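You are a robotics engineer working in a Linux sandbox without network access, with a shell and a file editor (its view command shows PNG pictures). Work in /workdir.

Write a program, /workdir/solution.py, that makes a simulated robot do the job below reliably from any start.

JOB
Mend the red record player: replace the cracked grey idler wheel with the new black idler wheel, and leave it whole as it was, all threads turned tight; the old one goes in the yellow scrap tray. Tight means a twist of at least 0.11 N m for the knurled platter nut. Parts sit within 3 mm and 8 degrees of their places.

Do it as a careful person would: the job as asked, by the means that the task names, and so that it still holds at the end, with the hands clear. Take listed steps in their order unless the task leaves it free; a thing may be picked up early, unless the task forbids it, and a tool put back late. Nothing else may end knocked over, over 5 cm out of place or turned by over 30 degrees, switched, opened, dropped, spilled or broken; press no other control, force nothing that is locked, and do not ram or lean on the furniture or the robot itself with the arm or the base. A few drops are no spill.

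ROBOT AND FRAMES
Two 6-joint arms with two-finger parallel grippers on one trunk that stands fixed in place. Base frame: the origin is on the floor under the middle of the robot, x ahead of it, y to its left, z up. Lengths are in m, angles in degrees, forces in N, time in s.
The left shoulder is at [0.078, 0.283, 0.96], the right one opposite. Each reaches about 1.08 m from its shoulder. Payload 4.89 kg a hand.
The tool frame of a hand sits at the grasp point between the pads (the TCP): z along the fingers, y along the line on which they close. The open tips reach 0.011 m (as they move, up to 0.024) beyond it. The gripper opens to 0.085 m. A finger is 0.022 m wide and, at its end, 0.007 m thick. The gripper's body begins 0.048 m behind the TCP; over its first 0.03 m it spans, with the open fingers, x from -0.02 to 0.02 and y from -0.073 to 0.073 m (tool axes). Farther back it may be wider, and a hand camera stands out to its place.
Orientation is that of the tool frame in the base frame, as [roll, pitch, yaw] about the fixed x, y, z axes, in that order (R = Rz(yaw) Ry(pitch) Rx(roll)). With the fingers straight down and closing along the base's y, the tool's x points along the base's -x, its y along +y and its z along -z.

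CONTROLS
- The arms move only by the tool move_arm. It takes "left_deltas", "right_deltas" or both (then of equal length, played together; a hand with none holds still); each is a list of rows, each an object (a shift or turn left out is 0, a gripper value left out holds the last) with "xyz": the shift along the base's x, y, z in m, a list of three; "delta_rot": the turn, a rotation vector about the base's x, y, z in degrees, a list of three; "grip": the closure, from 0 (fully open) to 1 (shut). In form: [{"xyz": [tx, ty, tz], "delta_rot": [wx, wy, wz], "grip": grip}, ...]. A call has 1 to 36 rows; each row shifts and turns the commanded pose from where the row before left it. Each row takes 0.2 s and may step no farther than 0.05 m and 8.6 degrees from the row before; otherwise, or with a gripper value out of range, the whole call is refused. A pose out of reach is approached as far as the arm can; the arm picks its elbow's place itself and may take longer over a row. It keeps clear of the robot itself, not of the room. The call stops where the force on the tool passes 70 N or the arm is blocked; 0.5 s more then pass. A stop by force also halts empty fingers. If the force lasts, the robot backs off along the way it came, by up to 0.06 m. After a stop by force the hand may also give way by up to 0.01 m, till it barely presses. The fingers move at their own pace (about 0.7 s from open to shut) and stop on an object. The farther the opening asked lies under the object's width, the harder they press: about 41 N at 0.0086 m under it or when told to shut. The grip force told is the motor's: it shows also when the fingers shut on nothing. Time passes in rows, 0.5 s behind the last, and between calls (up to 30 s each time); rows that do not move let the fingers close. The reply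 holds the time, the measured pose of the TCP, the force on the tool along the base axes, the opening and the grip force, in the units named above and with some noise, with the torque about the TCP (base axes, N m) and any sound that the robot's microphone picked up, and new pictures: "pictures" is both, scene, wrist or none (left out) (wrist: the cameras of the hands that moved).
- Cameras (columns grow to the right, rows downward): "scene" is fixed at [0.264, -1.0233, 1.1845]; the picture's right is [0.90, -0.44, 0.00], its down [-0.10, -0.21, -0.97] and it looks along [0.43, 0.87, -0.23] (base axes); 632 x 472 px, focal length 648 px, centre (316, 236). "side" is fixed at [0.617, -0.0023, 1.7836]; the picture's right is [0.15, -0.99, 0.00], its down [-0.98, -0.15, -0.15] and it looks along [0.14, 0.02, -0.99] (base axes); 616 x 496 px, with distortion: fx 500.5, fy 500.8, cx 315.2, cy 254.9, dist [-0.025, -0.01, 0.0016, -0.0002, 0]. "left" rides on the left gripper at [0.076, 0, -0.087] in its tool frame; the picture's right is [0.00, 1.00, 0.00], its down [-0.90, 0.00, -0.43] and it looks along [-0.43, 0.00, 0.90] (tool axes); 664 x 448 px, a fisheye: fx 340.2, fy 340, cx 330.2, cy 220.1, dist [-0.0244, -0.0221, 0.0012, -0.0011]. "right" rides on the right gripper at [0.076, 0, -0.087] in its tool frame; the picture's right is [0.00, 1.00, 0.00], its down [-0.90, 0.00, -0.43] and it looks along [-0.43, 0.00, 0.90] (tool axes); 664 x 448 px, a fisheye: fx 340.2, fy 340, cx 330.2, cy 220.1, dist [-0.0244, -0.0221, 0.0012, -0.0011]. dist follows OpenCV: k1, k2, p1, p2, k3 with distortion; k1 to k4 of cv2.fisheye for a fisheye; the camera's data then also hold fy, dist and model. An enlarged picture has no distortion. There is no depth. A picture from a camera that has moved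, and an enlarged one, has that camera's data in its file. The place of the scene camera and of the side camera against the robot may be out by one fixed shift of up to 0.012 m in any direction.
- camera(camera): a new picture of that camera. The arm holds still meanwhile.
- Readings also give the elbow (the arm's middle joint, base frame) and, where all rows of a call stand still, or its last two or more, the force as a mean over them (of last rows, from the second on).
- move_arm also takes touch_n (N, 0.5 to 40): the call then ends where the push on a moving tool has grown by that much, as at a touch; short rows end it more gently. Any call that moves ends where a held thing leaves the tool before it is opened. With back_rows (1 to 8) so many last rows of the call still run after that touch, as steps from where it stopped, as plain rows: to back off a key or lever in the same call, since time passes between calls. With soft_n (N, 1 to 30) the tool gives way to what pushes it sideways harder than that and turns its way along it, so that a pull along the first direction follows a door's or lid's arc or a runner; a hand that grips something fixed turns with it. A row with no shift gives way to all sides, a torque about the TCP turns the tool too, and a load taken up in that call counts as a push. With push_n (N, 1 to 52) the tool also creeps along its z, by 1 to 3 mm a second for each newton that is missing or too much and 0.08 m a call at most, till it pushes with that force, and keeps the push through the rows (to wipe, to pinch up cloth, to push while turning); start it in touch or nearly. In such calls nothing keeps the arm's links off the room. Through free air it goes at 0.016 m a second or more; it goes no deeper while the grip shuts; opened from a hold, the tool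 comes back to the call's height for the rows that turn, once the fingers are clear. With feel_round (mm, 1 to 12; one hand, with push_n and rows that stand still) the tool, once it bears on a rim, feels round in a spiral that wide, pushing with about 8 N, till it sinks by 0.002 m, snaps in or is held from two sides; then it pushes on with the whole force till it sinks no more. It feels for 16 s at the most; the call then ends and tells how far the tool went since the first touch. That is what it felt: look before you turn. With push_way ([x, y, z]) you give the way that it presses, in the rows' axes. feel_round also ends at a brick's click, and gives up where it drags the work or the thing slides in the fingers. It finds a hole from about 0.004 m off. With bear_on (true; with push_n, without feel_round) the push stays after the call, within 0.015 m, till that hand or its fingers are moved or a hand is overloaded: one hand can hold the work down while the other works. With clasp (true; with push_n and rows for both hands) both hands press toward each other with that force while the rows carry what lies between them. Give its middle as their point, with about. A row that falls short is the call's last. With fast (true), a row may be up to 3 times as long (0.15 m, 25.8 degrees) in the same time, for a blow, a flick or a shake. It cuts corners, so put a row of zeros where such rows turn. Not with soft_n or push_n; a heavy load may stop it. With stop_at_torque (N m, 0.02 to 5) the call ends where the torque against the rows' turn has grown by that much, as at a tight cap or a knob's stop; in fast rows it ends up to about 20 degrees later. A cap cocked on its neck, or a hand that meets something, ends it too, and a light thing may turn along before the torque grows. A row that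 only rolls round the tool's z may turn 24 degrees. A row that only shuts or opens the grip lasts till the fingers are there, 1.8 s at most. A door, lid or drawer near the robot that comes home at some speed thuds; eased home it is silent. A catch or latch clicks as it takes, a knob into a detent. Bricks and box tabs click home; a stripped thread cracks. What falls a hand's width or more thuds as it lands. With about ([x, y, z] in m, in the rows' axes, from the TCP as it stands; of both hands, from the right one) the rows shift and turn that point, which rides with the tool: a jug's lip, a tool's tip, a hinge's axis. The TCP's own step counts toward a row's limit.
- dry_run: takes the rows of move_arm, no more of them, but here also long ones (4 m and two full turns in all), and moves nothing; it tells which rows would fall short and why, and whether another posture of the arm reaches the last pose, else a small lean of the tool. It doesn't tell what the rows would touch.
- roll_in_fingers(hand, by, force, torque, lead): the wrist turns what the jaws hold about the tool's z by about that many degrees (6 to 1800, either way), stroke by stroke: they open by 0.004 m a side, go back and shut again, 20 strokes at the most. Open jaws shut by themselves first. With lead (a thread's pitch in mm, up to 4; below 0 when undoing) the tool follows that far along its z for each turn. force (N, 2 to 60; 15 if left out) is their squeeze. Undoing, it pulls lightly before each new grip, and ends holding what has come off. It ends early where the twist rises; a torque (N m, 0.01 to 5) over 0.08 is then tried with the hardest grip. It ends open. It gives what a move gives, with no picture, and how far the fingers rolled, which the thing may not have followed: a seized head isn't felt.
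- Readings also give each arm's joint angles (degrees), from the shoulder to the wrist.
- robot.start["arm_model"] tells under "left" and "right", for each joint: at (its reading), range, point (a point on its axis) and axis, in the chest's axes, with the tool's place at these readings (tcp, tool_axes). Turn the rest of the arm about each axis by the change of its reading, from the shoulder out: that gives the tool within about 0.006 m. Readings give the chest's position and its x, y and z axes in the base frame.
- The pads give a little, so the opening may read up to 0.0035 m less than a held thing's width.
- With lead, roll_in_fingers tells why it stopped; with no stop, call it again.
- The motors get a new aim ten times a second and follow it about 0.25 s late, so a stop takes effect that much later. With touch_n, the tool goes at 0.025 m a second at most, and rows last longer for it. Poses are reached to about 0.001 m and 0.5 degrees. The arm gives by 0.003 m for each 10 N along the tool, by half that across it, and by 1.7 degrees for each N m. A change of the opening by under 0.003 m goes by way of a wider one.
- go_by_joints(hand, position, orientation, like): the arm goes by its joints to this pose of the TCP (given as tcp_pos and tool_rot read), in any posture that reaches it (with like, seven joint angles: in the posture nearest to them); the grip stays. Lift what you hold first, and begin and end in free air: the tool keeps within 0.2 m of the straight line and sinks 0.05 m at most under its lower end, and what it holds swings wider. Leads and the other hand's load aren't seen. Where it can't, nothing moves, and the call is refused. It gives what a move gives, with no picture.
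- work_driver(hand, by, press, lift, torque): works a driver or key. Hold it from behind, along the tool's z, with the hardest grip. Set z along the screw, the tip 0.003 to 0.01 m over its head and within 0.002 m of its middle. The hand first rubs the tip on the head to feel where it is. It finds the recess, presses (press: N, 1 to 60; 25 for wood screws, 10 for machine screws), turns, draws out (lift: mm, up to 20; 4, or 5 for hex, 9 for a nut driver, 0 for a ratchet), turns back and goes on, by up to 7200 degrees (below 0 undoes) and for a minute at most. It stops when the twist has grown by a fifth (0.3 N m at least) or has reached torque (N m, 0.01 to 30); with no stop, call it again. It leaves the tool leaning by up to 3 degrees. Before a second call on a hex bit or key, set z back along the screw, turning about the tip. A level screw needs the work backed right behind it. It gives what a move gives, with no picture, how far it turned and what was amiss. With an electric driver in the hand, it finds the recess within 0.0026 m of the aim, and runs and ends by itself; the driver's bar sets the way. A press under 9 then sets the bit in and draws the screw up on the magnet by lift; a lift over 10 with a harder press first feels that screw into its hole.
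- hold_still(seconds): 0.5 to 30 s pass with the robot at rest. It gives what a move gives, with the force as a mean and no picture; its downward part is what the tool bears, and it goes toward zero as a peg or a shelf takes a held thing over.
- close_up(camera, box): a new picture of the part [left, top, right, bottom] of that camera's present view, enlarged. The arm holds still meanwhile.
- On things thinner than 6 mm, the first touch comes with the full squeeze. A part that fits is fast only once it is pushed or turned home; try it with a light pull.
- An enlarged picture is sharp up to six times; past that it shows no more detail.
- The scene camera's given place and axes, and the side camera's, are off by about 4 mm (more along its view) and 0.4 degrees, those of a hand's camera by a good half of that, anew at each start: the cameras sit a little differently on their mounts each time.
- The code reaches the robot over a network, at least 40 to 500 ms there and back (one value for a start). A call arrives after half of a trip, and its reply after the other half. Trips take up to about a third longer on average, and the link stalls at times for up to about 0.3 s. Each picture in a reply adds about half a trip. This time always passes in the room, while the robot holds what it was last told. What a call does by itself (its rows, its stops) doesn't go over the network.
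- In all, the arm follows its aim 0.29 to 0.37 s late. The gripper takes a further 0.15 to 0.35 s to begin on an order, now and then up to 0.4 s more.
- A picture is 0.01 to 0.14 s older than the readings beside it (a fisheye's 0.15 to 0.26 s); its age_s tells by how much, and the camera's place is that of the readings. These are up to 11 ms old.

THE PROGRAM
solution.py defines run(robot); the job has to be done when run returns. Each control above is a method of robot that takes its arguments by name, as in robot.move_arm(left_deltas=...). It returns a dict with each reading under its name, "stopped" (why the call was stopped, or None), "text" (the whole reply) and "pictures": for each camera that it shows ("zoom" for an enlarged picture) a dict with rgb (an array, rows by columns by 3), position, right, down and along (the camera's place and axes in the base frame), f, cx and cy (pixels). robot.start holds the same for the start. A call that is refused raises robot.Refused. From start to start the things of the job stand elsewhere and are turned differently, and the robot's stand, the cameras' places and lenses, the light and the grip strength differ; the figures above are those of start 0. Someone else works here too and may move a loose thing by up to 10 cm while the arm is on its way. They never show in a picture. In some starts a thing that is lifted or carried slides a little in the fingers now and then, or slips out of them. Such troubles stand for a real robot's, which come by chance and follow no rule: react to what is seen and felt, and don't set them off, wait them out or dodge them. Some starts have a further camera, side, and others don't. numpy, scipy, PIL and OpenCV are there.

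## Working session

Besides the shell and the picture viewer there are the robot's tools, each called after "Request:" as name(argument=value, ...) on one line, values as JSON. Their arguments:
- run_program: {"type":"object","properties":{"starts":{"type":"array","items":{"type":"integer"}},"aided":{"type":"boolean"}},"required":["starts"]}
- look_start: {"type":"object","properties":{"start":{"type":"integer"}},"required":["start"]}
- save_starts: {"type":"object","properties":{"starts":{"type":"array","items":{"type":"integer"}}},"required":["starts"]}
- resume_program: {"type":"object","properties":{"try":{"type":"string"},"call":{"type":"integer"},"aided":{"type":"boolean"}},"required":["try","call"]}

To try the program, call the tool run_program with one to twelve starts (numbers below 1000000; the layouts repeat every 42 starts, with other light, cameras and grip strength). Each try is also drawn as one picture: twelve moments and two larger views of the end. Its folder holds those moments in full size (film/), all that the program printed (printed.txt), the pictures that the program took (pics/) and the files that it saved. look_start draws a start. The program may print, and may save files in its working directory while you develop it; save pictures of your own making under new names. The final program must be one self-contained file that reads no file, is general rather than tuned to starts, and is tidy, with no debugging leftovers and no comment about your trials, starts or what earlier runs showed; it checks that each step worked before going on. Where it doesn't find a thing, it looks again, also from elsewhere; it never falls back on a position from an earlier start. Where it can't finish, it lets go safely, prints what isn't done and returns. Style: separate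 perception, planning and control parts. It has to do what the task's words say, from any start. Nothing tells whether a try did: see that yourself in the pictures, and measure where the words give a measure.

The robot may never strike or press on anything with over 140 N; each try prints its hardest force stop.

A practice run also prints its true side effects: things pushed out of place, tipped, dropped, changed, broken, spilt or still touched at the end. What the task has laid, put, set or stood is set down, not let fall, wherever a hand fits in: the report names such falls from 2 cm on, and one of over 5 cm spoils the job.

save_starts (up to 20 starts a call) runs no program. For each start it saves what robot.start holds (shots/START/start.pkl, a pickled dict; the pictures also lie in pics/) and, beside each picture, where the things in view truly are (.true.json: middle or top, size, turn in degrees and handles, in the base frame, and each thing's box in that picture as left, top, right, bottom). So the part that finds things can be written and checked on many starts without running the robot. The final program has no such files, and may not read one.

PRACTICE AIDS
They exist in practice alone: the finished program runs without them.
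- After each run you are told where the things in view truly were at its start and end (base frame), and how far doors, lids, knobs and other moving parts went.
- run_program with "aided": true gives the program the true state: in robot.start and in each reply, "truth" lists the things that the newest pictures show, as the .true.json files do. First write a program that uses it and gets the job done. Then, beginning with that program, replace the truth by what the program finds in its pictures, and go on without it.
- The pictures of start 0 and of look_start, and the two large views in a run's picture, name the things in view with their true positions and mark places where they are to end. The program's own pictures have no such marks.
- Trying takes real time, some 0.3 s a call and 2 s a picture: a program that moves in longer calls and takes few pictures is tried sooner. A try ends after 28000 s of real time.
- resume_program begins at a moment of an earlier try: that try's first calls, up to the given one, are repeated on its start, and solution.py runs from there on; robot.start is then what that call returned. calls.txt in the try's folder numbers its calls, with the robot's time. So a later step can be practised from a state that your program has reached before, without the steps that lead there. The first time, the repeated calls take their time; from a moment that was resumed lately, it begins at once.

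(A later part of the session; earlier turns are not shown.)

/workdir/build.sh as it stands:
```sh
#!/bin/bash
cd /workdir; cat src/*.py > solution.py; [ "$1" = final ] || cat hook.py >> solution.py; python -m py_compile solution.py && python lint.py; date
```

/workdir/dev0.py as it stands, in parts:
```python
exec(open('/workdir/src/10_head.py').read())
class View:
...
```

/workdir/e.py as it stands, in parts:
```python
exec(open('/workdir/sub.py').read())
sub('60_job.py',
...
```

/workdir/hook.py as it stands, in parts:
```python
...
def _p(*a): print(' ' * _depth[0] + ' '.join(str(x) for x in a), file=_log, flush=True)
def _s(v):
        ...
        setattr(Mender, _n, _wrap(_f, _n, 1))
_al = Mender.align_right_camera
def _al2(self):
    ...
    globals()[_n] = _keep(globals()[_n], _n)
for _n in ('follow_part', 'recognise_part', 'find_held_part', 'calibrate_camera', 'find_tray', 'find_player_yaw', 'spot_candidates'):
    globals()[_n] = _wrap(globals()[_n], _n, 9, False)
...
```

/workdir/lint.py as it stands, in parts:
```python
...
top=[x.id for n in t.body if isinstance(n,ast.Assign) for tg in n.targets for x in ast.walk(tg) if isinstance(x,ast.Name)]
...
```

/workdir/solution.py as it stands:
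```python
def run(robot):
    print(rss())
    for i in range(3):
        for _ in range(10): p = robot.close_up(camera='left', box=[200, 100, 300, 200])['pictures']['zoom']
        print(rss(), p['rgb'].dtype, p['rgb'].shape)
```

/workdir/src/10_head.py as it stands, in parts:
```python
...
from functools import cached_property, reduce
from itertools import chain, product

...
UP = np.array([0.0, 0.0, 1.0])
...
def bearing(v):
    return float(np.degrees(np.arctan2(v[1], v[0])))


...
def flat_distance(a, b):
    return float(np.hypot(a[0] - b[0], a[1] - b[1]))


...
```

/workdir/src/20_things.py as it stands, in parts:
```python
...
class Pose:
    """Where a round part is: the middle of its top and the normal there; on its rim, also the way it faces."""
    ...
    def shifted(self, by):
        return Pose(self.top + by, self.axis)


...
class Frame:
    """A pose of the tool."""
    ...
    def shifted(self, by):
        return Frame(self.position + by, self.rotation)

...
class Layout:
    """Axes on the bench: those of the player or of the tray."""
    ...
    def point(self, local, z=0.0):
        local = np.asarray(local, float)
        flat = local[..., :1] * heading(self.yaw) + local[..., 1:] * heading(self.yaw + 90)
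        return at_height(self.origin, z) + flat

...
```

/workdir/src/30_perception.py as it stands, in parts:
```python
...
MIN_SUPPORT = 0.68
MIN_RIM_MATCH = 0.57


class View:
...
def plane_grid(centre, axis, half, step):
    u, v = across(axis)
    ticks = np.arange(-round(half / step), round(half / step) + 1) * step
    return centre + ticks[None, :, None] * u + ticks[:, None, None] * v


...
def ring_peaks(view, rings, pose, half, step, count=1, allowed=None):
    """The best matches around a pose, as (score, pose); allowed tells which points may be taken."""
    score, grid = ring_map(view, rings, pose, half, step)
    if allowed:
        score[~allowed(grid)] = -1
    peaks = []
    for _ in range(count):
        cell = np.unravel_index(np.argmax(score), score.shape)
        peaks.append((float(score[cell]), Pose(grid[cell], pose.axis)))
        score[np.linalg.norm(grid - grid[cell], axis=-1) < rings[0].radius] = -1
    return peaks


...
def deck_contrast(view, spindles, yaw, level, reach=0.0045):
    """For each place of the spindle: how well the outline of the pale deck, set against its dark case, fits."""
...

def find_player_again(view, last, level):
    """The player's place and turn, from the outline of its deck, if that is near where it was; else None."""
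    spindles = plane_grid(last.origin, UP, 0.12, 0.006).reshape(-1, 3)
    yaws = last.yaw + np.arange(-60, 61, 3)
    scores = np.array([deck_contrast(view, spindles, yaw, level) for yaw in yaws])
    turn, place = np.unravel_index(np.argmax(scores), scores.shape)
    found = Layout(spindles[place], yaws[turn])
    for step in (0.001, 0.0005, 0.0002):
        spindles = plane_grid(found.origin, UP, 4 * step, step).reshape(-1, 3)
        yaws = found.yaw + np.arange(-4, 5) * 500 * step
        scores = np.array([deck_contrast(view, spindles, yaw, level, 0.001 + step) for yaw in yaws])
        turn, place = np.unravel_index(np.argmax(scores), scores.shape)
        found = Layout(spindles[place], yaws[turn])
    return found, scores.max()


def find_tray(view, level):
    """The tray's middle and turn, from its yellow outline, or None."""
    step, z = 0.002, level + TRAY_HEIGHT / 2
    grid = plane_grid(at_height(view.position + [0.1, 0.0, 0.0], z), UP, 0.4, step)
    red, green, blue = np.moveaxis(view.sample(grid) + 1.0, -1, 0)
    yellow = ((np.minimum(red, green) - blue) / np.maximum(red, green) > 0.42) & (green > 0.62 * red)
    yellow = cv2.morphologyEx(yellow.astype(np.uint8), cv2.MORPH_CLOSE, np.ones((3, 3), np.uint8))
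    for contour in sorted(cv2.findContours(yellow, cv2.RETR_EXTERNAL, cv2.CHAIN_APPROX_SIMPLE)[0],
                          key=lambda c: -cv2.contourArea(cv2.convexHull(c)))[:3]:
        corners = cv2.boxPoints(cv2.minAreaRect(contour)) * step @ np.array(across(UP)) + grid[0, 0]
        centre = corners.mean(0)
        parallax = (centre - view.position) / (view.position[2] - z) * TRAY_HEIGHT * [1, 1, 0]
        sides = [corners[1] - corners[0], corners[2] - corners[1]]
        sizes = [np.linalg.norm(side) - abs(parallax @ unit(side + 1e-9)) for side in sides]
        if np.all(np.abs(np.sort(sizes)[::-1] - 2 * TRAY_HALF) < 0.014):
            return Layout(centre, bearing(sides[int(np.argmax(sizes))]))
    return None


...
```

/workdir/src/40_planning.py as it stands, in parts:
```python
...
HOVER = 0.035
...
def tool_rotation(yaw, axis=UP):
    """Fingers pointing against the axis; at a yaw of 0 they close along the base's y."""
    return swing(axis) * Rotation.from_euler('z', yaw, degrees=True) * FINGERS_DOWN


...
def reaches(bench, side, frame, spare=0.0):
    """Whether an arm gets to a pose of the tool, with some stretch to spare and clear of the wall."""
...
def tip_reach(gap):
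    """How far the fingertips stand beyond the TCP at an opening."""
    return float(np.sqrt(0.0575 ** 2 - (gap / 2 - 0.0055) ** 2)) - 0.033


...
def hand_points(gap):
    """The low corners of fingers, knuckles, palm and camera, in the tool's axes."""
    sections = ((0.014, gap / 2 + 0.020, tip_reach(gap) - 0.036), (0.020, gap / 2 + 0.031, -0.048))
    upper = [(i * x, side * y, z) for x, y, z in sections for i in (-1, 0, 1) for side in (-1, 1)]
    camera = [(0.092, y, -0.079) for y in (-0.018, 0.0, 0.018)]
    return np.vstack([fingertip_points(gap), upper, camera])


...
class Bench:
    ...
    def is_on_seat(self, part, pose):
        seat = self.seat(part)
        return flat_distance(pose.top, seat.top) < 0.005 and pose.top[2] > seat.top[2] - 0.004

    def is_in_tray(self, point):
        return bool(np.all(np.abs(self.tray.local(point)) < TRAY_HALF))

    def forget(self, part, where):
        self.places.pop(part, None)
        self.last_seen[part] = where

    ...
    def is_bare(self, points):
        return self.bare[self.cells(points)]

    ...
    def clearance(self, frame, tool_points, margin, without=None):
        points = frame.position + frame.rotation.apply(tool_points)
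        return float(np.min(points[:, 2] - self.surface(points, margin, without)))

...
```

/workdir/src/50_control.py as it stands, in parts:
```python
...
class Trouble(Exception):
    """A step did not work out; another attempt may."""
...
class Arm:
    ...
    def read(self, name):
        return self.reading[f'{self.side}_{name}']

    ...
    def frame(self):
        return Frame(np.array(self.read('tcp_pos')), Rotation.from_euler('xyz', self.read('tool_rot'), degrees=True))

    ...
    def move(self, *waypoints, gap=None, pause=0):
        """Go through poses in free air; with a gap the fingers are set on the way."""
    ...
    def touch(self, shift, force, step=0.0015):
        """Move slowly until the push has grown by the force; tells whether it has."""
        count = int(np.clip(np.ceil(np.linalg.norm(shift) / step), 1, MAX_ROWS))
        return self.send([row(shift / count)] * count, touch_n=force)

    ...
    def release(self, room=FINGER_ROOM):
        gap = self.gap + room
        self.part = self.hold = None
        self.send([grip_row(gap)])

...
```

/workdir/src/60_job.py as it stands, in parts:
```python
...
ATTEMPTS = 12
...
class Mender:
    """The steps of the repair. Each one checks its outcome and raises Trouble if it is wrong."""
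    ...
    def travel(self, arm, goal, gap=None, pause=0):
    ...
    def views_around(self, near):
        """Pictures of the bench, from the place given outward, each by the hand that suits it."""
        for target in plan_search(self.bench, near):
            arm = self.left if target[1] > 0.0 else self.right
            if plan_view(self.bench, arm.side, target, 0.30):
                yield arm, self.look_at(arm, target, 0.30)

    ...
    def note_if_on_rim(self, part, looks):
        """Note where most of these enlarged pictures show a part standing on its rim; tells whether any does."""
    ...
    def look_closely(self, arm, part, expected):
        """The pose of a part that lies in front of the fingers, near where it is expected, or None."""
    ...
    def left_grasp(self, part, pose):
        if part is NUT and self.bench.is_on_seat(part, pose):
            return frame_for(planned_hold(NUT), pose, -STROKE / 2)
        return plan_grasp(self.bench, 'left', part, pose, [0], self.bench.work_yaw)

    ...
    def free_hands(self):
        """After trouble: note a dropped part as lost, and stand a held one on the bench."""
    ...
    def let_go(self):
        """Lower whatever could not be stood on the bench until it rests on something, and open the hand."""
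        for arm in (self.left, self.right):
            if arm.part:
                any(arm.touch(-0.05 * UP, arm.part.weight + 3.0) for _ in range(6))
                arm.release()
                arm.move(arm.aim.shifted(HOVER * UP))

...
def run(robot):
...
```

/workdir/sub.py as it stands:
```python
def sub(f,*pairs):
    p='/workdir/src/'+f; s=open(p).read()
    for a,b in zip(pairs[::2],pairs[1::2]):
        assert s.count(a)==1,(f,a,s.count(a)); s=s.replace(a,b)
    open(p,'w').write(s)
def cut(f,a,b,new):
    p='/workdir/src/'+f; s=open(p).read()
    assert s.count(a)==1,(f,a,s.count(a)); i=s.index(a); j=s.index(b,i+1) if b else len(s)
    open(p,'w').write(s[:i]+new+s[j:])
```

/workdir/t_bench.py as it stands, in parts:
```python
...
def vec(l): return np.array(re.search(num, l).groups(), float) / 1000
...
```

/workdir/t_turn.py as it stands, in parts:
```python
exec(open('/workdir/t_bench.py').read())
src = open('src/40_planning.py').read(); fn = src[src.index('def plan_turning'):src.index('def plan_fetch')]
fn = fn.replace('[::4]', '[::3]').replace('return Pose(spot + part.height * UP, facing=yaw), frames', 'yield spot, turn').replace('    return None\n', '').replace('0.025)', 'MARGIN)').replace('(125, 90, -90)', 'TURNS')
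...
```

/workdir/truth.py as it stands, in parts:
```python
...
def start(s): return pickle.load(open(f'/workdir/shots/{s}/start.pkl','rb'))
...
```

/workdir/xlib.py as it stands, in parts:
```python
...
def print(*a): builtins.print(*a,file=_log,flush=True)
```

```bash
cd /workdir && head -c 29000 src/60_job.py
```

```text
# =============================================================================
# The job
# =============================================================================

ATTEMPTS = 12
REST = {'left': Frame(np.array([0.58, 0.48, 0.98]), FINGERS_DOWN),
        'right': Frame(np.array([0.58, -0.46, 0.98]), FINGERS_DOWN)}
SURVEY = (('right', (0.90, -0.12)), ('right', (0.76, -0.06)), ('left', (0.78, 0.52)), ('left', (0.80, 0.22)))
SKIM = 0.0035                           # height at which the fingertips pass just over the bench
STROKE = 288.0                          # a whole number of the nut's flats
STROKE_LEAD = THREAD_PITCH * STROKE / 360
SNUG_TORQUE, TIGHT_TORQUE = 0.10, 0.27  # the second is well over the 0.11 N m asked for


class Mender:
    """The steps of the repair. Each one checks its outcome and raises Trouble if it is wrong."""

    def __init__(self, robot):
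        self.left, self.right = Arm(robot, 'left'), Arm(robot, 'right')
        self.bench = Bench()
        self.free_strokes = self.strokes_on = 0

    # ---- Getting about

    def travel(self, arm, goal, gap=None, pause=0):
        if goal is None:
            raise Trouble(f'the {arm.side} hand has no way to get there')
        other = self.right if arm is self.left else self.left
        if goal is not REST[arm.side] and abs(other.frame.position[1] - goal.position[1]) < 0.45:
            self.rest(other)
        points = hand_points(max(arm.gap, gap or 0.0))
        if arm.part:
            points = np.vstack([points, underside_points(arm.part, arm.hold)])
        arm.move(*plan_route(self.bench, arm.aim, goal, points), gap=gap, pause=pause)

    def rest(self, arm):
        if np.linalg.norm(arm.frame.position - REST[arm.side].position) > 0.02:
            self.travel(arm, REST[arm.side])

    # ---- Looking

    def note(self, arm, picture):
        view = View(picture, arm.trim)
        self.bench.add_bare(bare_bench(view, self.bench.grid))
        return view

    def look_at(self, arm, target, distance):
        self.travel(arm, plan_view(self.bench, arm.side, target, distance), None if arm.part else FULL_OPENING, pause=2)
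        return self.note(arm, arm.picture())

    def views_around(self, near):
        """Pictures of the bench, from the place given outward, each by the hand that suits it."""
        for target in plan_search(self.bench, near):
            arm = self.left if target[1] > 0.0 else self.right
            if plan_view(self.bench, arm.side, target, 0.30):
                yield arm, self.look_at(arm, target, 0.30)

    def identify(self, arm, view, part, heights, rejected):
        """The pose of a part if it is in this hand's last picture, else None; other things go to rejected."""
        for guess in spot_candidates(view, part, heights, self.bench.may_hold)[:3]:
            picture = arm.close_up(guess.top, part.width / 2 + 0.015)
            pose = recognise_part(picture, arm.trim, part, guess)
            if pose:
                return pose
            rejected.append((View(picture, arm.trim), guess))
        return None

    def note_if_on_rim(self, part, looks):
        """Note where most of these enlarged pictures show a part standing on its rim; tells whether any does."""
        bench, sightings = self.bench, []
        for (view, guess), ground in product(looks, (bench.level, bench.level + DECK_HEIGHT)):
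            pose = find_on_rim(view, part, Pose(view.behind(guess.top, ground + part.radius) + part.radius * UP))
            if (pose and bench.is_open_ground(at_height(pose.top, ground), part.radius + 0.008)
                    and not bench.has_misled(part.edgewise, pose.top)):
                sightings.append(pose)
        if sightings:
            votes = [sum(flat_distance(a.top, b.top) < 0.008 for b in sightings) for a in sightings]
            bench.places[part.edgewise] = sightings[int(np.argmax(votes))]
        return bool(sightings)

    def survey(self):
        """Find the free bench, the tray, the new wheel and the player."""
        bench = self.bench
        for arm in (self.left, self.right):
            self.note(arm, arm.first_view.picture)
        for side, place in SURVEY:
            arm = self.left if side == 'left' else self.right
            view = self.look_at(arm, at_height(place, bench.level), 0.34)
            if side == 'right':
                bench.tray = find_tray(view, bench.level) or bench.tray
            if side == 'right' and NEW_WHEEL not in bench.places:
                pose = self.identify(arm, view, NEW_WHEEL, [bench.level + NEW_WHEEL.height + BOARD_HEIGHT / 2], [])
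                if pose:
                    bench.places[NEW_WHEEL] = pose
        self.locate_player(chain([(arm, view)], self.views_around(at_height(SURVEY[-1][1], 0.0))))

    def locate_player(self, views):
        """Find the whole player by its platter and its deck in the first of these pictures that shows it."""
        bench = self.bench
        for _, view in views:
            hubs = spot_candidates(view, PLATTER, [bench.level + PLATTER.seat], bench.may_hold)
            if hubs:
                bench.player = Layout(hubs[0].top, find_player_yaw(view, hubs[0].top, bench.level))
                bench.places.update({part: bench.seat(part) for part in (NUT, PLATTER, CAP, OLD_WHEEL)})
                return
        raise Trouble('the record player is not in sight')

    def gauge(self):
        """Feel the height of the nut, then fit its place and the left camera's mount to pictures of it."""
        arm, bench = self.left, self.bench

        def over(pose, yaw):
            return backed_off(frame_for(planned_hold(NUT), pose, yaw))

        nut = bench.seat(NUT)
        self.travel(arm, over(nut, 0.0).shifted(0.01 * UP), NUT.width + FINGER_ROOM, pause=2)
        nut = follow_part(arm.close_up(nut.top, 0.036), arm.trim, NUT, nut, 0.02, 0.008, 0.0)
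        if nut is None:
            self.locate_player(self.views_around(bench.player.origin))
            raise Trouble('the platter nut is not in sight')
        arm.move(Frame(nut.top + (tip_reach(0.0) + 0.016) * UP, FINGERS_DOWN), gap=0.0, pause=4)
        if not arm.touch(-0.028 * UP, 3.0):
            raise Trouble('the platter nut was not felt')
        nut = Pose(at_height(nut.top, arm.frame.position[2] - tip_reach(0.0)))
        bench.level = nut.top[2] - NUT.seat
        arm.move(over(nut, 0.0), gap=NUT.width + FINGER_ROOM, pause=3)
        pictures = [arm.close_up(nut.top, 0.026)]
        for turn in (STROKE / 2 - 36, 36 - STROKE):
            arm.send(roll_rows(turn, 22) + [STILL] * 2)
            pictures.append(arm.close_up(nut.top, 0.026))
        nut, support, trim = calibrate_camera(pictures, arm.trim, NUT, nut, 0.0, 0.0)
        if support < 0.5:
            raise Trouble('the pictures of the platter nut do not agree')
        arm.trim, bench.player.origin = trim, nut.top
        bench.places.update({part: bench.seat(part) for part in (NUT, PLATTER, CAP, OLD_WHEEL)})

    def align_right_camera(self):
        """Correct the right camera's place so that it sees the nut where the left hand found it."""
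        arm, nut = self.right, self.bench.seat(NUT)
        for distance in (0.20, 0.17, 0.25):
            self.travel(arm, plan_view(self.bench, arm.side, nut.top, distance), pause=2)
            picture = arm.close_up(nut.top, 0.030)
            seen = follow_part(picture, arm.trim, NUT, nut, 0.015, 0.008, 0.0)
            if seen:
                arm.trim = arm.trim + np.append((nut.top - seen.top) @ View(picture).axes, np.zeros(3))
                return
        raise Trouble('the right camera does not see the platter nut')

    def reserve_platter_spot(self):
        """Choose where the platter will stand, so that no small part is set down there."""
        frame = plan_parking(self.bench, 'left', PLATTER, planned_hold(PLATTER), self.bench.player.origin)
        if frame is None:
            self.look_at(self.left, at_height(SURVEY[2][1], self.bench.level), 0.28)
            raise Trouble('there is no room for the platter on the bench')
        self.bench.platter_spot = frame.position

    def search(self, part):
        """Look all over the bench for a part, which may lie on either face or stand on its rim."""
        bench = self.bench
        near = at_height(bench.last_seen.get(part, SURVEY[0][1]), bench.level + part.radius)
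        heights = [bench.level + support + part.height for support in (BOARD_HEIGHT / 2, DECK_HEIGHT + 0.005)]
        if part is NUT:
            heights.append(bench.level + NUT.seat - 0.005)
        rejected = []
        for arm, view in self.views_around(near):
            pose = self.identify(arm, view, part, heights, rejected)
            if pose:
                bench.places[part] = bench.resting(part, pose, view)
                return
            if np.linalg.norm(view.project(near) - view.centre) < view.focal[0] / 2:
                rejected.insert(0, (View(arm.close_up(near, part.radius + 0.02), arm.trim), Pose(near)))
        if part is PLATTER or not self.note_if_on_rim(part, rejected):
            bench.false_alarms.clear()
            raise Trouble(f'the {part.name} is not in sight')

    def look_closely(self, arm, part, expected):
        """The pose of a part that lies in front of the fingers, near where it is expected, or None."""
        if part.on_rim:
            picture = arm.close_up(expected.top - part.radius * UP, part.radius + 0.014)
            return find_on_rim(View(picture, arm.trim), part, expected)
        picture = arm.close_up(expected.top, part.width / 2 + 0.014)
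        seen = follow_part(picture, arm.trim, part, expected, 0.012, 0.003, 6.0)
        return seen and self.bench.resting(part, seen, View(picture, arm.trim))

    def check_hold(self, arm):
        """See whether the held part has slid in the fingers, and go by where it is now."""
        expected = arm.held_pose
        picture = arm.close_up(expected.top, arm.part.width / 2 + 0.012)
        seen = find_held_part(picture, arm.trim, arm.part, expected, arm.frame.rotation.apply([0.0, 1.0, 0.0]))
        if seen is None:
            raise Trouble(f'the {arm.part.name} is no longer held squarely')
        arm.hold = arm.frame.to_tool(seen)

    # ---- Taking hold

    def approach(self, arm, part, plan):
        """Bring the open fingers round a part, after a last look at it; gives its pose."""
        bench = self.bench
        for _ in range(3):
            expected = bench.places[part]
            grasp = plan(expected)
            if grasp is None:
                bench.doubt(part)
                raise Trouble(f'the {part.name} lies where no hand can take it')
            self.travel(arm, backed_off(grasp), part.width + FINGER_ROOM, pause=2)
            pose = self.look_closely(arm, part, expected)
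            if pose is None:
                if part.on_rim:
                    bench.doubt(part)
                else:
                    bench.forget(part, expected.top)
                raise Trouble(f'the {part.name} is not where it was')
            bench.places[part] = pose
            if np.linalg.norm(pose.top - expected.top) < 0.008 and angle_between(pose.axis, expected.axis) < 8:
                break
        grasp = plan(pose)
        if grasp is None:
            raise Trouble(f'the fingers have no room round the {part.name}')
        arm.move(backed_off(grasp), backed_off(grasp, part.bite + 0.004))
        way = grasp.position - arm.aim.position
        if arm.touch(way, 4.0, 0.0025):
            arm.move(backed_off(arm.frame, 0.003))
            if (grasp.position - arm.frame.position) @ unit(way) > part.bite - 0.002:
                raise Trouble(f'the fingers met something beside the {part.name}')
        return pose

    def pick(self, arm, part, plan):
        pose = self.approach(arm, part, plan)
        if not arm.grasp(part, pose):
            self.bench.doubt(part)
            raise Trouble(f'the fingers did not shut on the {part.name}')
        del self.bench.places[part]
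        if self.bench.is_on_seat(part, pose):
            self.note_post(part, pose)
            if part is NUT:
                self.unscrew()
            if arm.touch((part.entry + 0.008) * UP, 25.0, 0.004):
                raise Trouble(f'the {part.name} does not come off')
        return pose

    def note_post(self, part, pose):
        """Correct the player's turn by a part that is seen on the idler pin."""
        bench = self.bench
        if part in (CAP, OLD_WHEEL) and pose.tilt < 3 and pose.top[2] < bench.seat(part).top[2] + 0.002:
            bench.pin = pose.top
            bench.player.yaw = bearing(pose.top - bench.player.origin) - bearing(IDLER_PIN)

    def left_grasp(self, part, pose):
        if part is NUT and self.bench.is_on_seat(part, pose):
            return frame_for(planned_hold(NUT), pose, -STROKE / 2)
        return plan_grasp(self.bench, 'left', part, pose, [0], self.bench.work_yaw)

    def bring_within_reach(self, part):
        """Find a part and, if the left hand cannot take it squarely, have it set down in a better place."""
        bench = self.bench
        if part not in bench.places and part.edgewise not in bench.places:
            self.search(part)
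        if part not in bench.places:
            self.lay_flat(part)
        if self.left_grasp(part, bench.places[part]) is None:
            arm = self.right if plan_fetch(bench, 'right', part, bench.places[part]) else self.left
            self.pick(arm, part, lambda pose: plan_fetch(bench, arm.side, part, pose))
            self.park(arm)

    def take(self, part):
        self.bring_within_reach(part)
        if self.pick(self.left, part, lambda pose: self.left_grasp(part, pose)).upside_down:
            self.turn_over()
            raise Trouble(f'the {part.name} lay upside down')

    # ---- Letting go

    def set_down(self, arm, goal):
        """Lower the held part until it rests, then let go."""
        part = arm.part
        try:
            self.travel(arm, goal and goal.shifted(0.012 * UP))
            if not arm.touch(-0.018 * UP, part.weight + 3.0) or arm.frame.position[2] > goal.position[2] + 0.009:
                raise Blocked(f'the {part.name} found no level rest')
        except Blocked:
            self.bench.rule_out(arm.held_pose.top, part.radius)
            raise
        floor = goal.to_base(arm.hold)
        lying = at_height(arm.held_pose.top, floor.top[2] - top_above_support(part, floor.axis) + part.height)
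        arm.release()
        self.bench.places[part] = Pose(lying, facing=yaw_and_axis(goal.rotation)[0] + 90)
        arm.move(arm.aim.shifted(HOVER * UP))

    def park(self, arm):
        self.set_down(arm, plan_parking(self.bench, arm.side, arm.part, arm.hold, arm.frame.position))

    def turning_spot(self, part):
        plan = plan_turning(self.bench, part, self.left.frame.position)
        if plan is None:
            raise Trouble(f'there is no room to turn the {part.name} over')
        return plan

    def quarter_turn(self, part, spot, start, goal):
        arm = self.left
        arm.touch(start.position - arm.aim.position, 6.0, 0.0025)
        if np.linalg.norm(arm.frame.position - start.position) > 0.004 or not arm.grasp(part, spot):
            self.bench.rule_out(spot.top, GRID_STEP)
            raise Trouble(f'the {part.name} could not be turned over')
        arm.move(start.shifted(HOVER * UP), goal.shifted(HOVER * UP), goal.shifted(SKIM * UP), pause=2)
        arm.touch(goal.position - arm.aim.position, 6.0)
        arm.release(0.006)

    def turn_over(self):
        """Stand the part in the left hand on free bench and turn it onto its other face."""
        arm, part = self.left, self.left.part
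        spot, (take, on_rim, swung, take_again, leave) = self.turning_spot(part)
        self.set_down(arm, frame_for(arm.hold, spot, self.bench.work_yaw))
        self.travel(arm, take.shifted(0.02 * UP), part.width + FINGER_ROOM, pause=2)
        self.quarter_turn(part, spot, take, on_rim)
        arm.move(*(frame.shifted(SKIM * UP) for frame in (on_rim, swung, take_again)), pause=2)
        self.quarter_turn(part, spot, take_again, leave)
        arm.move(arm.aim.shifted(HOVER * UP))

    def lay_flat(self, part):
        """Take a part that stands on its rim by its faces, stand it on free bench and turn it onto one of them."""
        arm, bench, edgewise = self.left, self.bench, part.edgewise
        self.take(edgewise)
        spot, (*_, take, leave) = self.turning_spot(part)
        standing = spot.shifted((edgewise.height - part.height) * UP)
        self.set_down(arm, frame_for(arm.hold, standing, spot.facing % 180 - 90))
        self.travel(arm, take.shifted(0.02 * UP), part.width + FINGER_ROOM, pause=2)
        del bench.places[edgewise]
        bench.places[part] = spot
        self.quarter_turn(part, spot, take, leave)
        arm.move(arm.aim.shifted(HOVER * UP))

    def lower_onto_post(self, yaw, play):
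        """Feed the held part onto its pin or spindle until it is no more than the play above its seat."""
        arm, part = self.left, self.left.part
        seat = self.bench.seat(part)
        self.travel(arm, frame_for(arm.hold, seat.shifted((part.entry + 0.010) * UP), yaw), pause=2)
        self.check_hold(arm)
        arm.settle(frame_for(arm.hold, seat.shifted((part.entry + 0.003) * UP), yaw))

        def height():
            return arm.held_pose.top[2] - seat.top[2]

        for _ in range(5):
            before = height()
            arm.touch(-(before + 0.007) * UP, part.weight + 4.0)
            if height() < -0.0045:
                raise Trouble(f'the {part.name} missed its place')
            if height() < play:
                return
            if before - height() < 0.0005:
                arm.send([STILL] * 5, push_n=10.0, feel_round=4.0)
        raise Trouble(f'the {part.name} does not go on')

    def snap_on(self):
        arm = self.left
        for force in (13.0, 22.0):
            if not arm.heard('snap'):
                arm.touch(-0.012 * UP, force, 0.001)
        if not arm.heard('snap'):
            raise Trouble('the idler cap did not snap on')

    def confirm_seated(self, part):
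        """Let go, lift the hand and see that the part sits where it belongs."""
        arm, bench = self.left, self.bench
        seat = bench.places[part] = bench.seat(part)
        arm.release()
        arm.move(arm.aim.shifted(HOVER * UP), pause=2)
        pose = self.look_closely(arm, part, seat)
        if pose is None:
            bench.forget(part, seat.top)
        else:
            bench.places[part] = pose
        if pose is None or np.linalg.norm(pose.top - seat.top) > 0.003 or pose.tilt > 6:
            raise Trouble(f'the {part.name} is not seen on its seat')

    # ---- The nut

    def regrip_nut(self, top, yaw):
        """Open, turn the wrist back to a yaw and take the nut again."""
        arm = self.left
        pose = Pose(at_height(self.bench.seat(NUT).top, top))
        goal = frame_for(planned_hold(NUT), pose, yaw)
        arm.part = None
        arm.send([grip_row(NUT.width + 0.010)] + roll_rows(yaw - yaw_and_axis(arm.aim.rotation)[0], 23))
        arm.move(goal)
        if not arm.grasp(NUT, pose):
            raise Trouble('the fingers did not shut on the platter nut')

    def nut_is_free(self):
        return not self.left.touch(0.006 * UP, 3.0, 0.001)

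    def unscrew(self):
        arm = self.left
        top = arm.held_pose.top[2]
        highest = self.bench.seat(NUT).top[2] + NUT.entry
        if top > highest - 0.003 and self.nut_is_free():
            return
        for strokes in range(1, 16):
            arm.send([row(1.5 * STROKE_LEAD * UP)] + roll_rows(STROKE, 21))
            top = min(top + STROKE_LEAD, highest)
            if self.nut_is_free():
                self.free_strokes = max(self.free_strokes, strokes - 3)
                return
            self.regrip_nut(top, -STROKE / 2)
        raise Trouble('the platter nut does not come off')

    def start_nut(self):
        """Set the nut on the spindle and turn it until the thread holds it."""
        arm = self.left
        self.take(NUT)
        self.lower_onto_post(STROKE / 2, NUT.entry + 0.002)
        arm.send(roll_rows(-STROKE, 12), push_n=5.0, stop_at_torque=0.2)
        self.strokes_on = 1
        arm.send([row(0.001 * UP), STILL])
        if self.nut_is_free():
            raise Trouble('the thread of the platter nut did not catch')

    def tighten_nut(self):
        arm = self.left
        seat = self.bench.seat(NUT).top[2]
        for _ in range(15):
            self.regrip_nut(max(seat, seat + NUT.entry - (self.strokes_on + 1) * STROKE_LEAD), STROKE / 2)
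            rows = roll_rows(-STROKE, 21 if self.strokes_on < self.free_strokes else 8)
            self.strokes_on += 1
            if arm.send(rows, stop_at_torque=SNUG_TORQUE) and self.nip_up(seat):
                return self.confirm_seated(NUT)
        raise Trouble('the platter nut does not get tight')

    def nip_up(self, seat):
        """Turn on in small steps; tells whether the twist has reached the tight torque."""
        arm = self.left
        if yaw_and_axis(arm.aim.rotation)[0] < -70:
            self.regrip_nut(seat, 0.0)
        for _ in range(45):
            arm.send(roll_rows(-1.5, 1.5))
            if arm.read('wrist_torque')[2] >= TIGHT_TORQUE:
                return True
        return False

    # ---- The steps

    def take_off(self, part):
        self.take(part)
        self.park(self.left)

    def locate_tray(self):
        bench = self.bench
        near = bench.tray.origin if bench.tray else at_height(SURVEY[1][1], 0.0)
        for _, view in self.views_around(near):
            tray = find_tray(view, bench.level)
            if tray:
                bench.tray = tray
                return
        raise Trouble('the scrap tray is not in sight')

    def scrap_old_wheel(self):
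        arm, bench = self.left, self.bench
        if bench.tray is None:
            self.locate_tray()
        self.take(OLD_WHEEL)
        bench.tray = find_tray(self.look_at(arm, bench.tray.origin, 0.21), bench.level) or bench.tray
        self.set_down(arm, plan_scrapping(bench, arm.side, OLD_WHEEL, arm.hold))
        view = self.look_at(arm, bench.tray.origin, 0.24)
        bench.tray = find_tray(view, bench.level)
        pose = self.look_closely(arm, OLD_WHEEL, bench.places[OLD_WHEEL])
        if not (bench.tray and pose and bench.is_in_tray(pose.top)):
            raise Trouble('the grey idler wheel is not seen in the scrap tray')

    def put_on(self, part):
        self.take(part)
        self.lower_onto_post(self.bench.work_yaw, 0.0035)
        if part is CAP:
            self.snap_on()
        self.confirm_seated(part)

    def steps(self):
        return (('find the things on the bench', self.survey),
                ('measure the record player', self.gauge),
                ('align the right camera', self.align_right_camera),
                ('find room for the platter', self.reserve_platter_spot),
                ('bring the black idler wheel near', lambda: self.bring_within_reach(NEW_WHEEL)),
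                ('take off the platter nut', lambda: self.take_off(NUT)),
                ('take off the platter', lambda: self.take_off(PLATTER)),
                ('take off the idler cap', lambda: self.take_off(CAP)),
                ('lay the grey idler wheel in the scrap tray', self.scrap_old_wheel),
                ('put on the black idler wheel', lambda: self.put_on(NEW_WHEEL)),
                ('press on the idler cap', lambda: self.put_on(CAP)),
                ('put on the platter', lambda: self.put_on(PLATTER)),
                ('start the platter nut on its thread', self.start_nut),
                ('turn the platter nut tight', self.tighten_nut))

    def free_hands(self):
        """After trouble: note a dropped part as lost, and stand a held one on the bench."""
        for arm in (self.left, self.right):
            part = arm.part
            if part and arm.gap < part.width - 0.006:
                self.bench.forget(part, arm.held_pose.top)
                arm.release()
            elif part and arm.touch((part.entry + 0.008) * UP, 12.0, 0.002):
                self.bench.places[part] = arm.held_pose
                arm.release()
            elif part:
                self.park(arm)
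            if arm.frame.position[2] < self.bench.level + 0.15:
                if arm.gap > 0.005 and arm.read('grasp_force') > 5:
                    arm.release()
                arm.move(arm.aim.shifted(0.02 * UP))

    def attempt(self, step):
        """Run a step until it works; gives the last trouble if it never does."""
        trouble = None
        for _ in range(ATTEMPTS):
            try:
                if trouble:
                    self.free_hands()
                step()
                return None
            except (Trouble, self.left.robot.Refused) as error:
                trouble = error
        return trouble

    def let_go(self):
        """Lower whatever could not be stood on the bench until it rests on something, and open the hand."""
        for arm in (self.left, self.right):
            if arm.part:
                any(arm.touch(-0.05 * UP, arm.part.weight + 3.0) for _ in range(6))
                arm.release()
                arm.move(arm.aim.shifted(HOVER * UP))

    def withdraw(self):
        self.rest(self.left)
        self.rest(self.right)


def run(robot):
    mender = Mender(robot)
    steps = mender.steps()
    for index, (_, step) in enumerate(steps):
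        trouble = mender.attempt(step)
        if trouble:
            mender.attempt(mender.free_hands)
            mender.attempt(mender.let_go)
            print(f'Stopped: {trouble}. Not done: ' + '; '.join(name for name, _ in steps[index:]) + '.')
            break
    mender.attempt(mender.withdraw)
```

```bash
cd /workdir && tail -c +29001 src/60_job.py; cat sub.py rep.sh show.sh inj.sh inject.py
```

```text
def sub(f,*pairs):
    p='/workdir/src/'+f; s=open(p).read()
    for a,b in zip(pairs[::2],pairs[1::2]):
        assert s.count(a)==1,(f,a,s.count(a)); s=s.replace(a,b)
    open(p,'w').write(s)
def cut(f,a,b,new):
    p='/workdir/src/'+f; s=open(p).read()
    assert s.count(a)==1,(f,a,s.count(a)); i=s.index(a); j=s.index(b,i+1) if b else len(s)
    open(p,'w').write(s[:i]+new+s[j:])
#!/bin/bash
cd /workdir; n=${1:-$(ls runs | tail -1 | cut -c1-3)}
for d in runs/${n}_*; do echo "== ${d#runs/}: $(grep -h "HARNESS [FR]\|TROUBLE\|leant\|INJECT\|Error" $d/log.txt | sed 's/^ *//; s/!! TROUBLE the //; s/@call /@/; s/^\(#[0-9]*\).*\(the [a-z]* [a-z]* leant[^|]*\).*/\1 \2/; s/INJECT \([a-z ]*\) P.*/[\1]/' | cut -c1-70 | tr '\n' ';')"; done
show () 
{ 
    awk -v a="#$2 " -v b="#$3 " 'index($0,a){p=1} p{print} index($0,b){exit}' runs/$1/log.txt | grep -v '\. fit' | sed 's/stopped in row/stop/; s/(left hand): //; s/the force on the tool changed by as much as was asked.*arm back.//; s/; the commanded pose is now the[a-z ]*//; s/the force on the tool changed by as much as was asked; the/F/' | cut -c1-${4:-230}
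}
#!/bin/bash
# inj.sh seed p nut platter cap old new
cd /workdir; ./build.sh; echo "SEED=$1; P_DROP=$2; LIMIT={'platter nut':$3,'platter':$4,'idler cap':$5,'grey idler wheel':$6,'black idler wheel':$7}" >> solution.py; cat inject.py >> solution.py; python -m py_compile solution.py


# ---- practice only: let parts go in mid-carry ----
_rng = [None]; _seen = {}
_send0 = Arm.send
def _send(self, rows, **o):
    if _rng[0] is None: _rng[0] = np.random.default_rng(int(abs(self.robot.start['left_contact_force'][0] * 1e3 + self.robot.start['pictures']['left']['rgb'].sum())) + SEED)
    r = _rng[0]
    if self.part and not o and len(rows) >= 7 and sum(np.linalg.norm(x.get('xyz', 0)) for x in rows) > 0.06 and _seen.get(self.part.name, 0) < LIMIT.get(self.part.name, 0) and r.random() < P_DROP:
        _seen[self.part.name] = _seen.get(self.part.name, 0) + 1
        k = int(r.integers(1, len(rows) - 4)); rows = [dict(x) for x in rows[:k + 3]]
        rows[k].update(grip_row(self.part.width + 0.012))
        part = self.part; self.part = None; _send0(self, rows); self.part = part
        _p('INJECT', part.name, _s(self.held_pose))
        if 1:
            t = self.robot.camera(camera='scene').get('truth') or []
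            for x in t:
                if x['name'].endswith({'platter': 'record platter', 'platter nut': 'nut', 'idler cap': 'cap'}.get(part.name, part.name)): _p('   LANDED', x['name'], x.get('centre'), x.get('foot_top_z'))
        return _send0(self, [grip_row(0.0)])
    return _send0(self, rows, **o)
Arm.send = _send
```

```bash
cd /workdir && cat t_deck.py && python - <<'EOF'
exec(open('/workdir/sub.py').read())
sub('30_perception.py',
"MIN_RIM_MATCH = 0.57\n", "MIN_RIM_MATCH = 0.57\nMIN_DECK_CONTRAST = 0.25\n",
"Pose(grid[cell], pose.axis)))", "Pose(grid[cell].copy(), pose.axis)))")
cut('30_perception.py', "def find_player_again(", "def find_tray(", '''def find_player_again(view, last, level):
    """The player's place and turn, from the outline of its deck, if that is near where it was; else None."""
    found, contrast = last, 0.0
    for step, count in ((0.006, 20), (0.001, 4), (0.0005, 4), (0.0002, 4)):
        spindles = plane_grid(found.origin, UP, count * step, step).reshape(-1, 3)
        yaws = found.yaw + np.arange(-count, count + 1) * 500 * step
        scores = np.array([deck_contrast(view, spindles, yaw, level, min(0.001 + step, 0.0045)) for yaw in yaws])
        turn, place = np.unravel_index(np.argmax(scores), scores.shape)
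        found, contrast = Layout(spindles[place], yaws[turn]), scores[turn, place]
    return found if contrast > MIN_DECK_CONTRAST else None


''')
sub('40_planning.py',
"""    def is_in_tray(self, point):""",
"""    def note_player(self, seen):
        \"\"\"If the player has been shifted, go by its new place, with the parts that are on it.\"\"\"
        shifts = flat_distance(seen.origin, self.player.origin), flat_distance(seen.point(IDLER_PIN), self.seat(CAP).top)
        if max(shifts) > 0.004:
            mounted = [part for part, pose in self.places.items() if self.is_on_seat(part, pose)]
            self.player, self.pin = seen, None
            self.places.update({part: self.seat(part) for part in mounted})

    def note_post(self, part, pose):
        \"\"\"Correct the place of the spindle or the idler pin by a part that is seen to sit on it.\"\"\"
        seat = self.seat(part).top
        if not (self.is_on_seat(part, pose) and pose.tilt < 3 and pose.top[2] < seat[2] + 0.002):
            return
        if part not in (NUT, PLATTER):
            self.pin = pose.top
            self.player.yaw = bearing(pose.top - self.player.origin) - bearing(IDLER_PIN)
        elif flat_distance(pose.top, seat) > 0.001:
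            self.player.origin = pose.top

    def is_in_tray(self, point):""")
cut('60_job.py', "    def note_post(self, part, pose):", "    def left_grasp(", "")
sub('60_job.py',
"            self.note_post(part, pose)\n", "            self.bench.note_post(part, pose)\n",
"""    def gauge(self):""",
"""    def follow_player(self):
        \"\"\"See whether the player still stands where it did.\"\"\"
        bench = self.bench
        for _, view in islice(self.views_around(bench.player.origin), 3):
            seen = find_player_again(view, bench.player, bench.level)
            if seen:
                return bench.note_player(seen)

    def gauge(self):""",
"""        if part is PLATTER or not self.note_if_on_rim(part, rejected):
""",
"""        bench.false_alarms[part].clear()
        if part is PLATTER or not self.note_if_on_rim(part, rejected):
""",
"""        seat = bench.places[part] = bench.seat(part)
        arm.release()
        arm.move(arm.aim.shifted(HOVER * UP), pause=2)
        pose = self.look_closely(arm, part, seat)
        if pose is None:
            bench.forget(part, seat.top)
        else:
            bench.places[part] = pose
        if pose is None or np.linalg.norm(pose.top - seat.top) > 0.003 or pose.tilt > 6:
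            raise Trouble(f'the {part.name} is not seen on its seat')
""",
"""        seat = bench.places[part] = bench.seat(part)
        arm.release()
        arm.move(arm.aim.shifted(HOVER * UP), pause=2)
        pose = self.look_closely(arm, part, seat)
        if pose is None:
            bench.forget(part, seat.top)
        else:
            bench.places[part] = pose
            bench.note_post(part, pose)
        if pose is None or np.linalg.norm(pose.top - bench.seat(part).top) > 0.003 or pose.tilt > 6:
            raise Trouble(f'the {part.name} is not seen on its seat')
""")
cut('60_job.py', "    def attempt(self, step):", "    def let_go(self):", '''    def recover(self):
        self.free_hands()
        if self.bench.player:
            self.follow_player()

    def attempt(self, step, remedy):
        """Run a step until it works, with the remedy after each failure; tells what went wrong if it never does."""
        trouble = None
        for _ in range(ATTEMPTS):
            try:
                if trouble:
                    remedy()
                step()
                return None
            except (Trouble, self.left.robot.Refused) as error:
                trouble = str(error) or 'a call was refused'
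        return trouble

''')
cut('60_job.py', "def run(robot):", None, '''def run(robot):
    mender = Mender(robot)
    steps = mender.steps()
    for index, (_, step) in enumerate(steps):
        trouble = mender.attempt(step, mender.recover)
        if trouble:
            mender.attempt(mender.free_hands, mender.free_hands)
            mender.attempt(mender.let_go, mender.free_hands)
            print(f'Stopped: {trouble}. Not done: ' + '; '.join(name for name, _ in steps[index:]) + '.')
            break
    mender.attempt(mender.withdraw, mender.free_hands)
''')
sub('10_head.py', "from itertools import chain, product", "from itertools import chain, islice, product")
EOF
./build.sh
```

```text
exec(open('/workdir/t_bench.py').read())
rng = np.random.default_rng(0)
for d in sorted(sum((glob.glob(f'runs/{n}_*') for n in sys.argv[1:]), [])):
    L = open(d + '/log.txt').read().split('\n')
    c = [l for l in L if '= calibrate_camera' in l][0]; origin = vec(c); trim = np.array(c[c.rindex('[') + 1:c.rindex(']]')].split(), float) / 1000
    level = origin[2] - 0.105
    pin = vec([l for l in L if '> note_post idler cap' in l][0]); yaw = bearing(pin - origin) + 45
    for f in sorted(glob.glob(d + '/pics/*_left.png'))[1:]:
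        p = json.load(open(f[:-3] + 'json')); p['rgb'] = cv2.imread(f)[..., ::-1]; v = View(p, trim)
        centre = Layout(origin, yaw).point(DECK_CENTRE, level + 0.046)
        off = flat_distance(v.behind(v.position + v.axes[:, 2], centre[2]), centre)
        if off > 0.16: continue
        t = time.time(); found, s = find_player_again(v, Layout(origin + [*rng.uniform(-0.07, 0.07, 2), 0], yaw + rng.uniform(-30, 30)), level)
        print(d[5:], f[-12:-9], 'off %.2f' % off, 'score %.2f' % s, 'spindle', ((found.origin - origin)[:2] * 1000).round(1), 'local', (Layout(origin, yaw).local(found.origin) * 1000).round(1), 'pin', ((found.point(IDLER_PIN) - pin)[:2] * 1000).round(1), 'yaw %.1f' % ((found.yaw - yaw + 180) % 360 - 180), '%.1fs' % (time.time() - t), flush=True)
unused: [] long lines: [707] lines 1646
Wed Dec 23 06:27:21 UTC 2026
```

```bash
cd /workdir && sed -n 707p solution.py; cat t_bench.py | head -30; cat > t_post.py <<'EOF'
exec(open('/workdir/t_bench.py').read())
import collections
E = collections.defaultdict(list)
for d in sorted(sum((glob.glob(f'runs/{n}_*') for n in sys.argv[1:]), [])):
    try: L = open(d + '/log.txt').read().split('\n')
    except: continue
    c = [l for l in L if '= calibrate_camera' in l]
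    if not c: continue
    origin = vec(c[-1]); pin = [l for l in L if '> note_post idler cap' in l]
    if not pin: continue
    pin = vec(pin[0])
    for i, l in enumerate(L):
        if '> confirm_seated' in l or '> note_post' in l:
            name = l.split('> ')[1].split(' P')[0]
            m = l if 'note_post' in l else next((x for x in L[i:i + 30] if '= look_closely' in x), None)
            if m:
                e = flat_distance(vec(m), origin if 'platter' in name else pin) * 1000
                if e < 8: E[name].append(e)
for k, v in E.items(): print(k, len(v), np.percentile(v, [50, 90, 99, 100]).round(2))
EOF
python t_post.py 033 034 038
```

```text
        shifts = flat_distance(seen.origin, self.player.origin), flat_distance(seen.point(IDLER_PIN), self.seat(CAP).top)
import re, glob, json, sys, time, pickle
exec(''.join(open(f).read() for f in sorted(glob.glob('/workdir/src/*.py'))))
num = r'\[\s*(-?[\d.]+)\s+(-?[\d.]+)\s+(-?[\d.]+)\s*\]'
def vec(l): return np.array(re.search(num, l).groups(), float) / 1000
def bench_of(d):
    b = Bench(); L = open(d + '/log.txt').read().split('\n')
    files = sorted(glob.glob(d + '/pics/*_left.png') + glob.glob(d + '/pics/*_right.png'))
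    for f in files[:6]:
        p = json.load(open(f[:-3] + 'json')); p['rgb'] = cv2.imread(f)[..., ::-1]
        b.add_bare(bare_bench(View(p), b.grid))
    b.player = Layout(vec([l for l in L if '= calibrate_camera' in l][0]), float([l for l in L if 'find_player_yaw' in l][0].split()[-1]))
    t = [l for l in L if '= find_tray L' in l][0]; b.tray = Layout(vec(t), float(t.split('y')[-1]))
    def parked(name):
        i = [k for k, l in enumerate(L) if l == '> take_off ' + name][-1]
        return vec([l for l in L[i:] if '> set_down' in l][0])
    b.parked = {p: Pose(at_height(parked(p.name), b.level + p.height)) for p in (NUT, PLATTER, CAP)}
    b.platter_spot = b.parked[PLATTER].top
    return b
def benches(*runs):
    return [(d[5:], bench_of(d)) for d in sorted(sum((glob.glob(f'runs/{n}_*') for n in runs), []))]
note_post platter nut 36 [0.21 0.38 0.59 0.64]
note_post platter 36 [0.25 0.45 0.65 0.73]
note_post idler cap 36 [0. 0. 0. 0.]
note_post grey idler wheel 36 [0.22 0.45 1.01 1.28]
confirm_seated black idler wheel 35 [0.36 0.81 0.96 0.98]
confirm_seated idler cap 35 [0.22 0.39 0.93 1.14]
confirm_seated platter 35 [0.42 0.76 0.89 0.92]
confirm_seated platter nut 34 [0.28 0.39 0.72 0.78]
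```

```bash
cd /workdir && python - <<'EOF'
exec(open('/workdir/sub.py').read())
cut('40_planning.py', "    def note_player(self, seen):", "    def is_in_tray(", '''    def note_player(self, seen):
        """If the player has been shifted, go by its new place, with the parts that are on it."""
        pin = self.seat(CAP).top
        if max(flat_distance(seen.origin, self.player.origin), flat_distance(seen.point(IDLER_PIN), pin)) > 0.004:
            mounted = [part for part, pose in self.places.items() if self.is_on_seat(part, pose)]
            self.player, self.pin = seen, None
            self.places.update({part: self.seat(part) for part in mounted})

    def note_post(self, part, pose):
        """Correct the place of the spindle or the idler pin by a part that is seen to sit on it."""
        seat = self.seat(part).top
        sits = self.is_on_seat(part, pose) and pose.tilt < 3 and pose.top[2] < seat[2] + 0.002
        is_off = flat_distance(pose.top, seat) > 0.0012
        if sits and is_off and part in (NUT, PLATTER):
            self.player.origin = pose.top
        elif sits and (is_off or self.pin is None) and part not in (NUT, PLATTER):
            self.pin = pose.top
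            self.player.yaw = bearing(pose.top - self.player.origin) - bearing(IDLER_PIN)

''')
EOF
cat > push.py <<'EOF'


# ---- practice only: push the player along the bench between two steps ----
_steps0 = Mender.steps
def _steps(self):
    S = list(_steps0(self))
    r = np.random.default_rng(int(abs(self.left.robot.start['left_contact_force'][0] * 1e3 + self.left.robot.start['pictures']['left']['rgb'].sum())))
    k = int(r.choice([5, 6, 7, 8, 9, 9, 10, 11, 12]))
    def push():
        b, arm = self.bench, self.left
        opts = []
        for (ax, s), along in product(((0, 1), (0, -1), (1, 1), (1, -1)), np.arange(-0.07, 0.071, 0.01)):
            c, h = np.array([0.032, 0.0]), np.array([0.135, 0.108]); n = np.zeros(2); n[ax] = s
            p = c + n * h + along * n[::-1]
            a = b.player.point(p + n * 0.022, b.level + 0.022 + tip_reach(0.0)); d = b.player.point(p - n * r.uniform(0.002, 0.02), a[2])
            yaw = (bearing(d - a) + 180) % 180 - 90
            fa, fd = Frame(a, tool_rotation(yaw)), Frame(d, tool_rotation(yaw))
            if all(reaches(b, 'left', f, 0.01) for f in (fa, fd, fa.shifted(0.12 * UP))) and b.clearance(fa, hand_points(0.0), 0.006) > 0.002 and b.is_bare(a):
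                opts.append((fa, fd))
        if not opts: _p('HARNESS F no push'); return
        fa, fd = opts[int(r.integers(len(opts)))]
        self.travel(arm, fa.shifted(0.12 * UP), 0.0); arm.move(fa)
        arm.touch(fd.position - fa.position, 35.0)
        _p('HARNESS F pushed before', S[k + 1][0], _s(arm.frame.position - fa.position))
        arm.move(fa, fa.shifted(0.12 * UP))
    S.insert(k, ('push', push))
    return S
Mender.steps = _steps
EOF
sed -i "s/^_al = Mender.align_right_camera/Bench.note_post = _wrap(Bench.note_post, 'note_post', 1); Bench.note_player = _wrap(Bench.note_player, 'note_player', 1)\n_al = Mender.align_right_camera/; s/'find_player_yaw', 'spot_candidates')/'find_player_yaw', 'find_player_again', 'spot_candidates')/" hook.py
./build.sh; cat push.py >> solution.py; python -m py_compile solution.py
```

```text
unused: [] long lines: [] lines 1646
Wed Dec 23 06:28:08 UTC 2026
```

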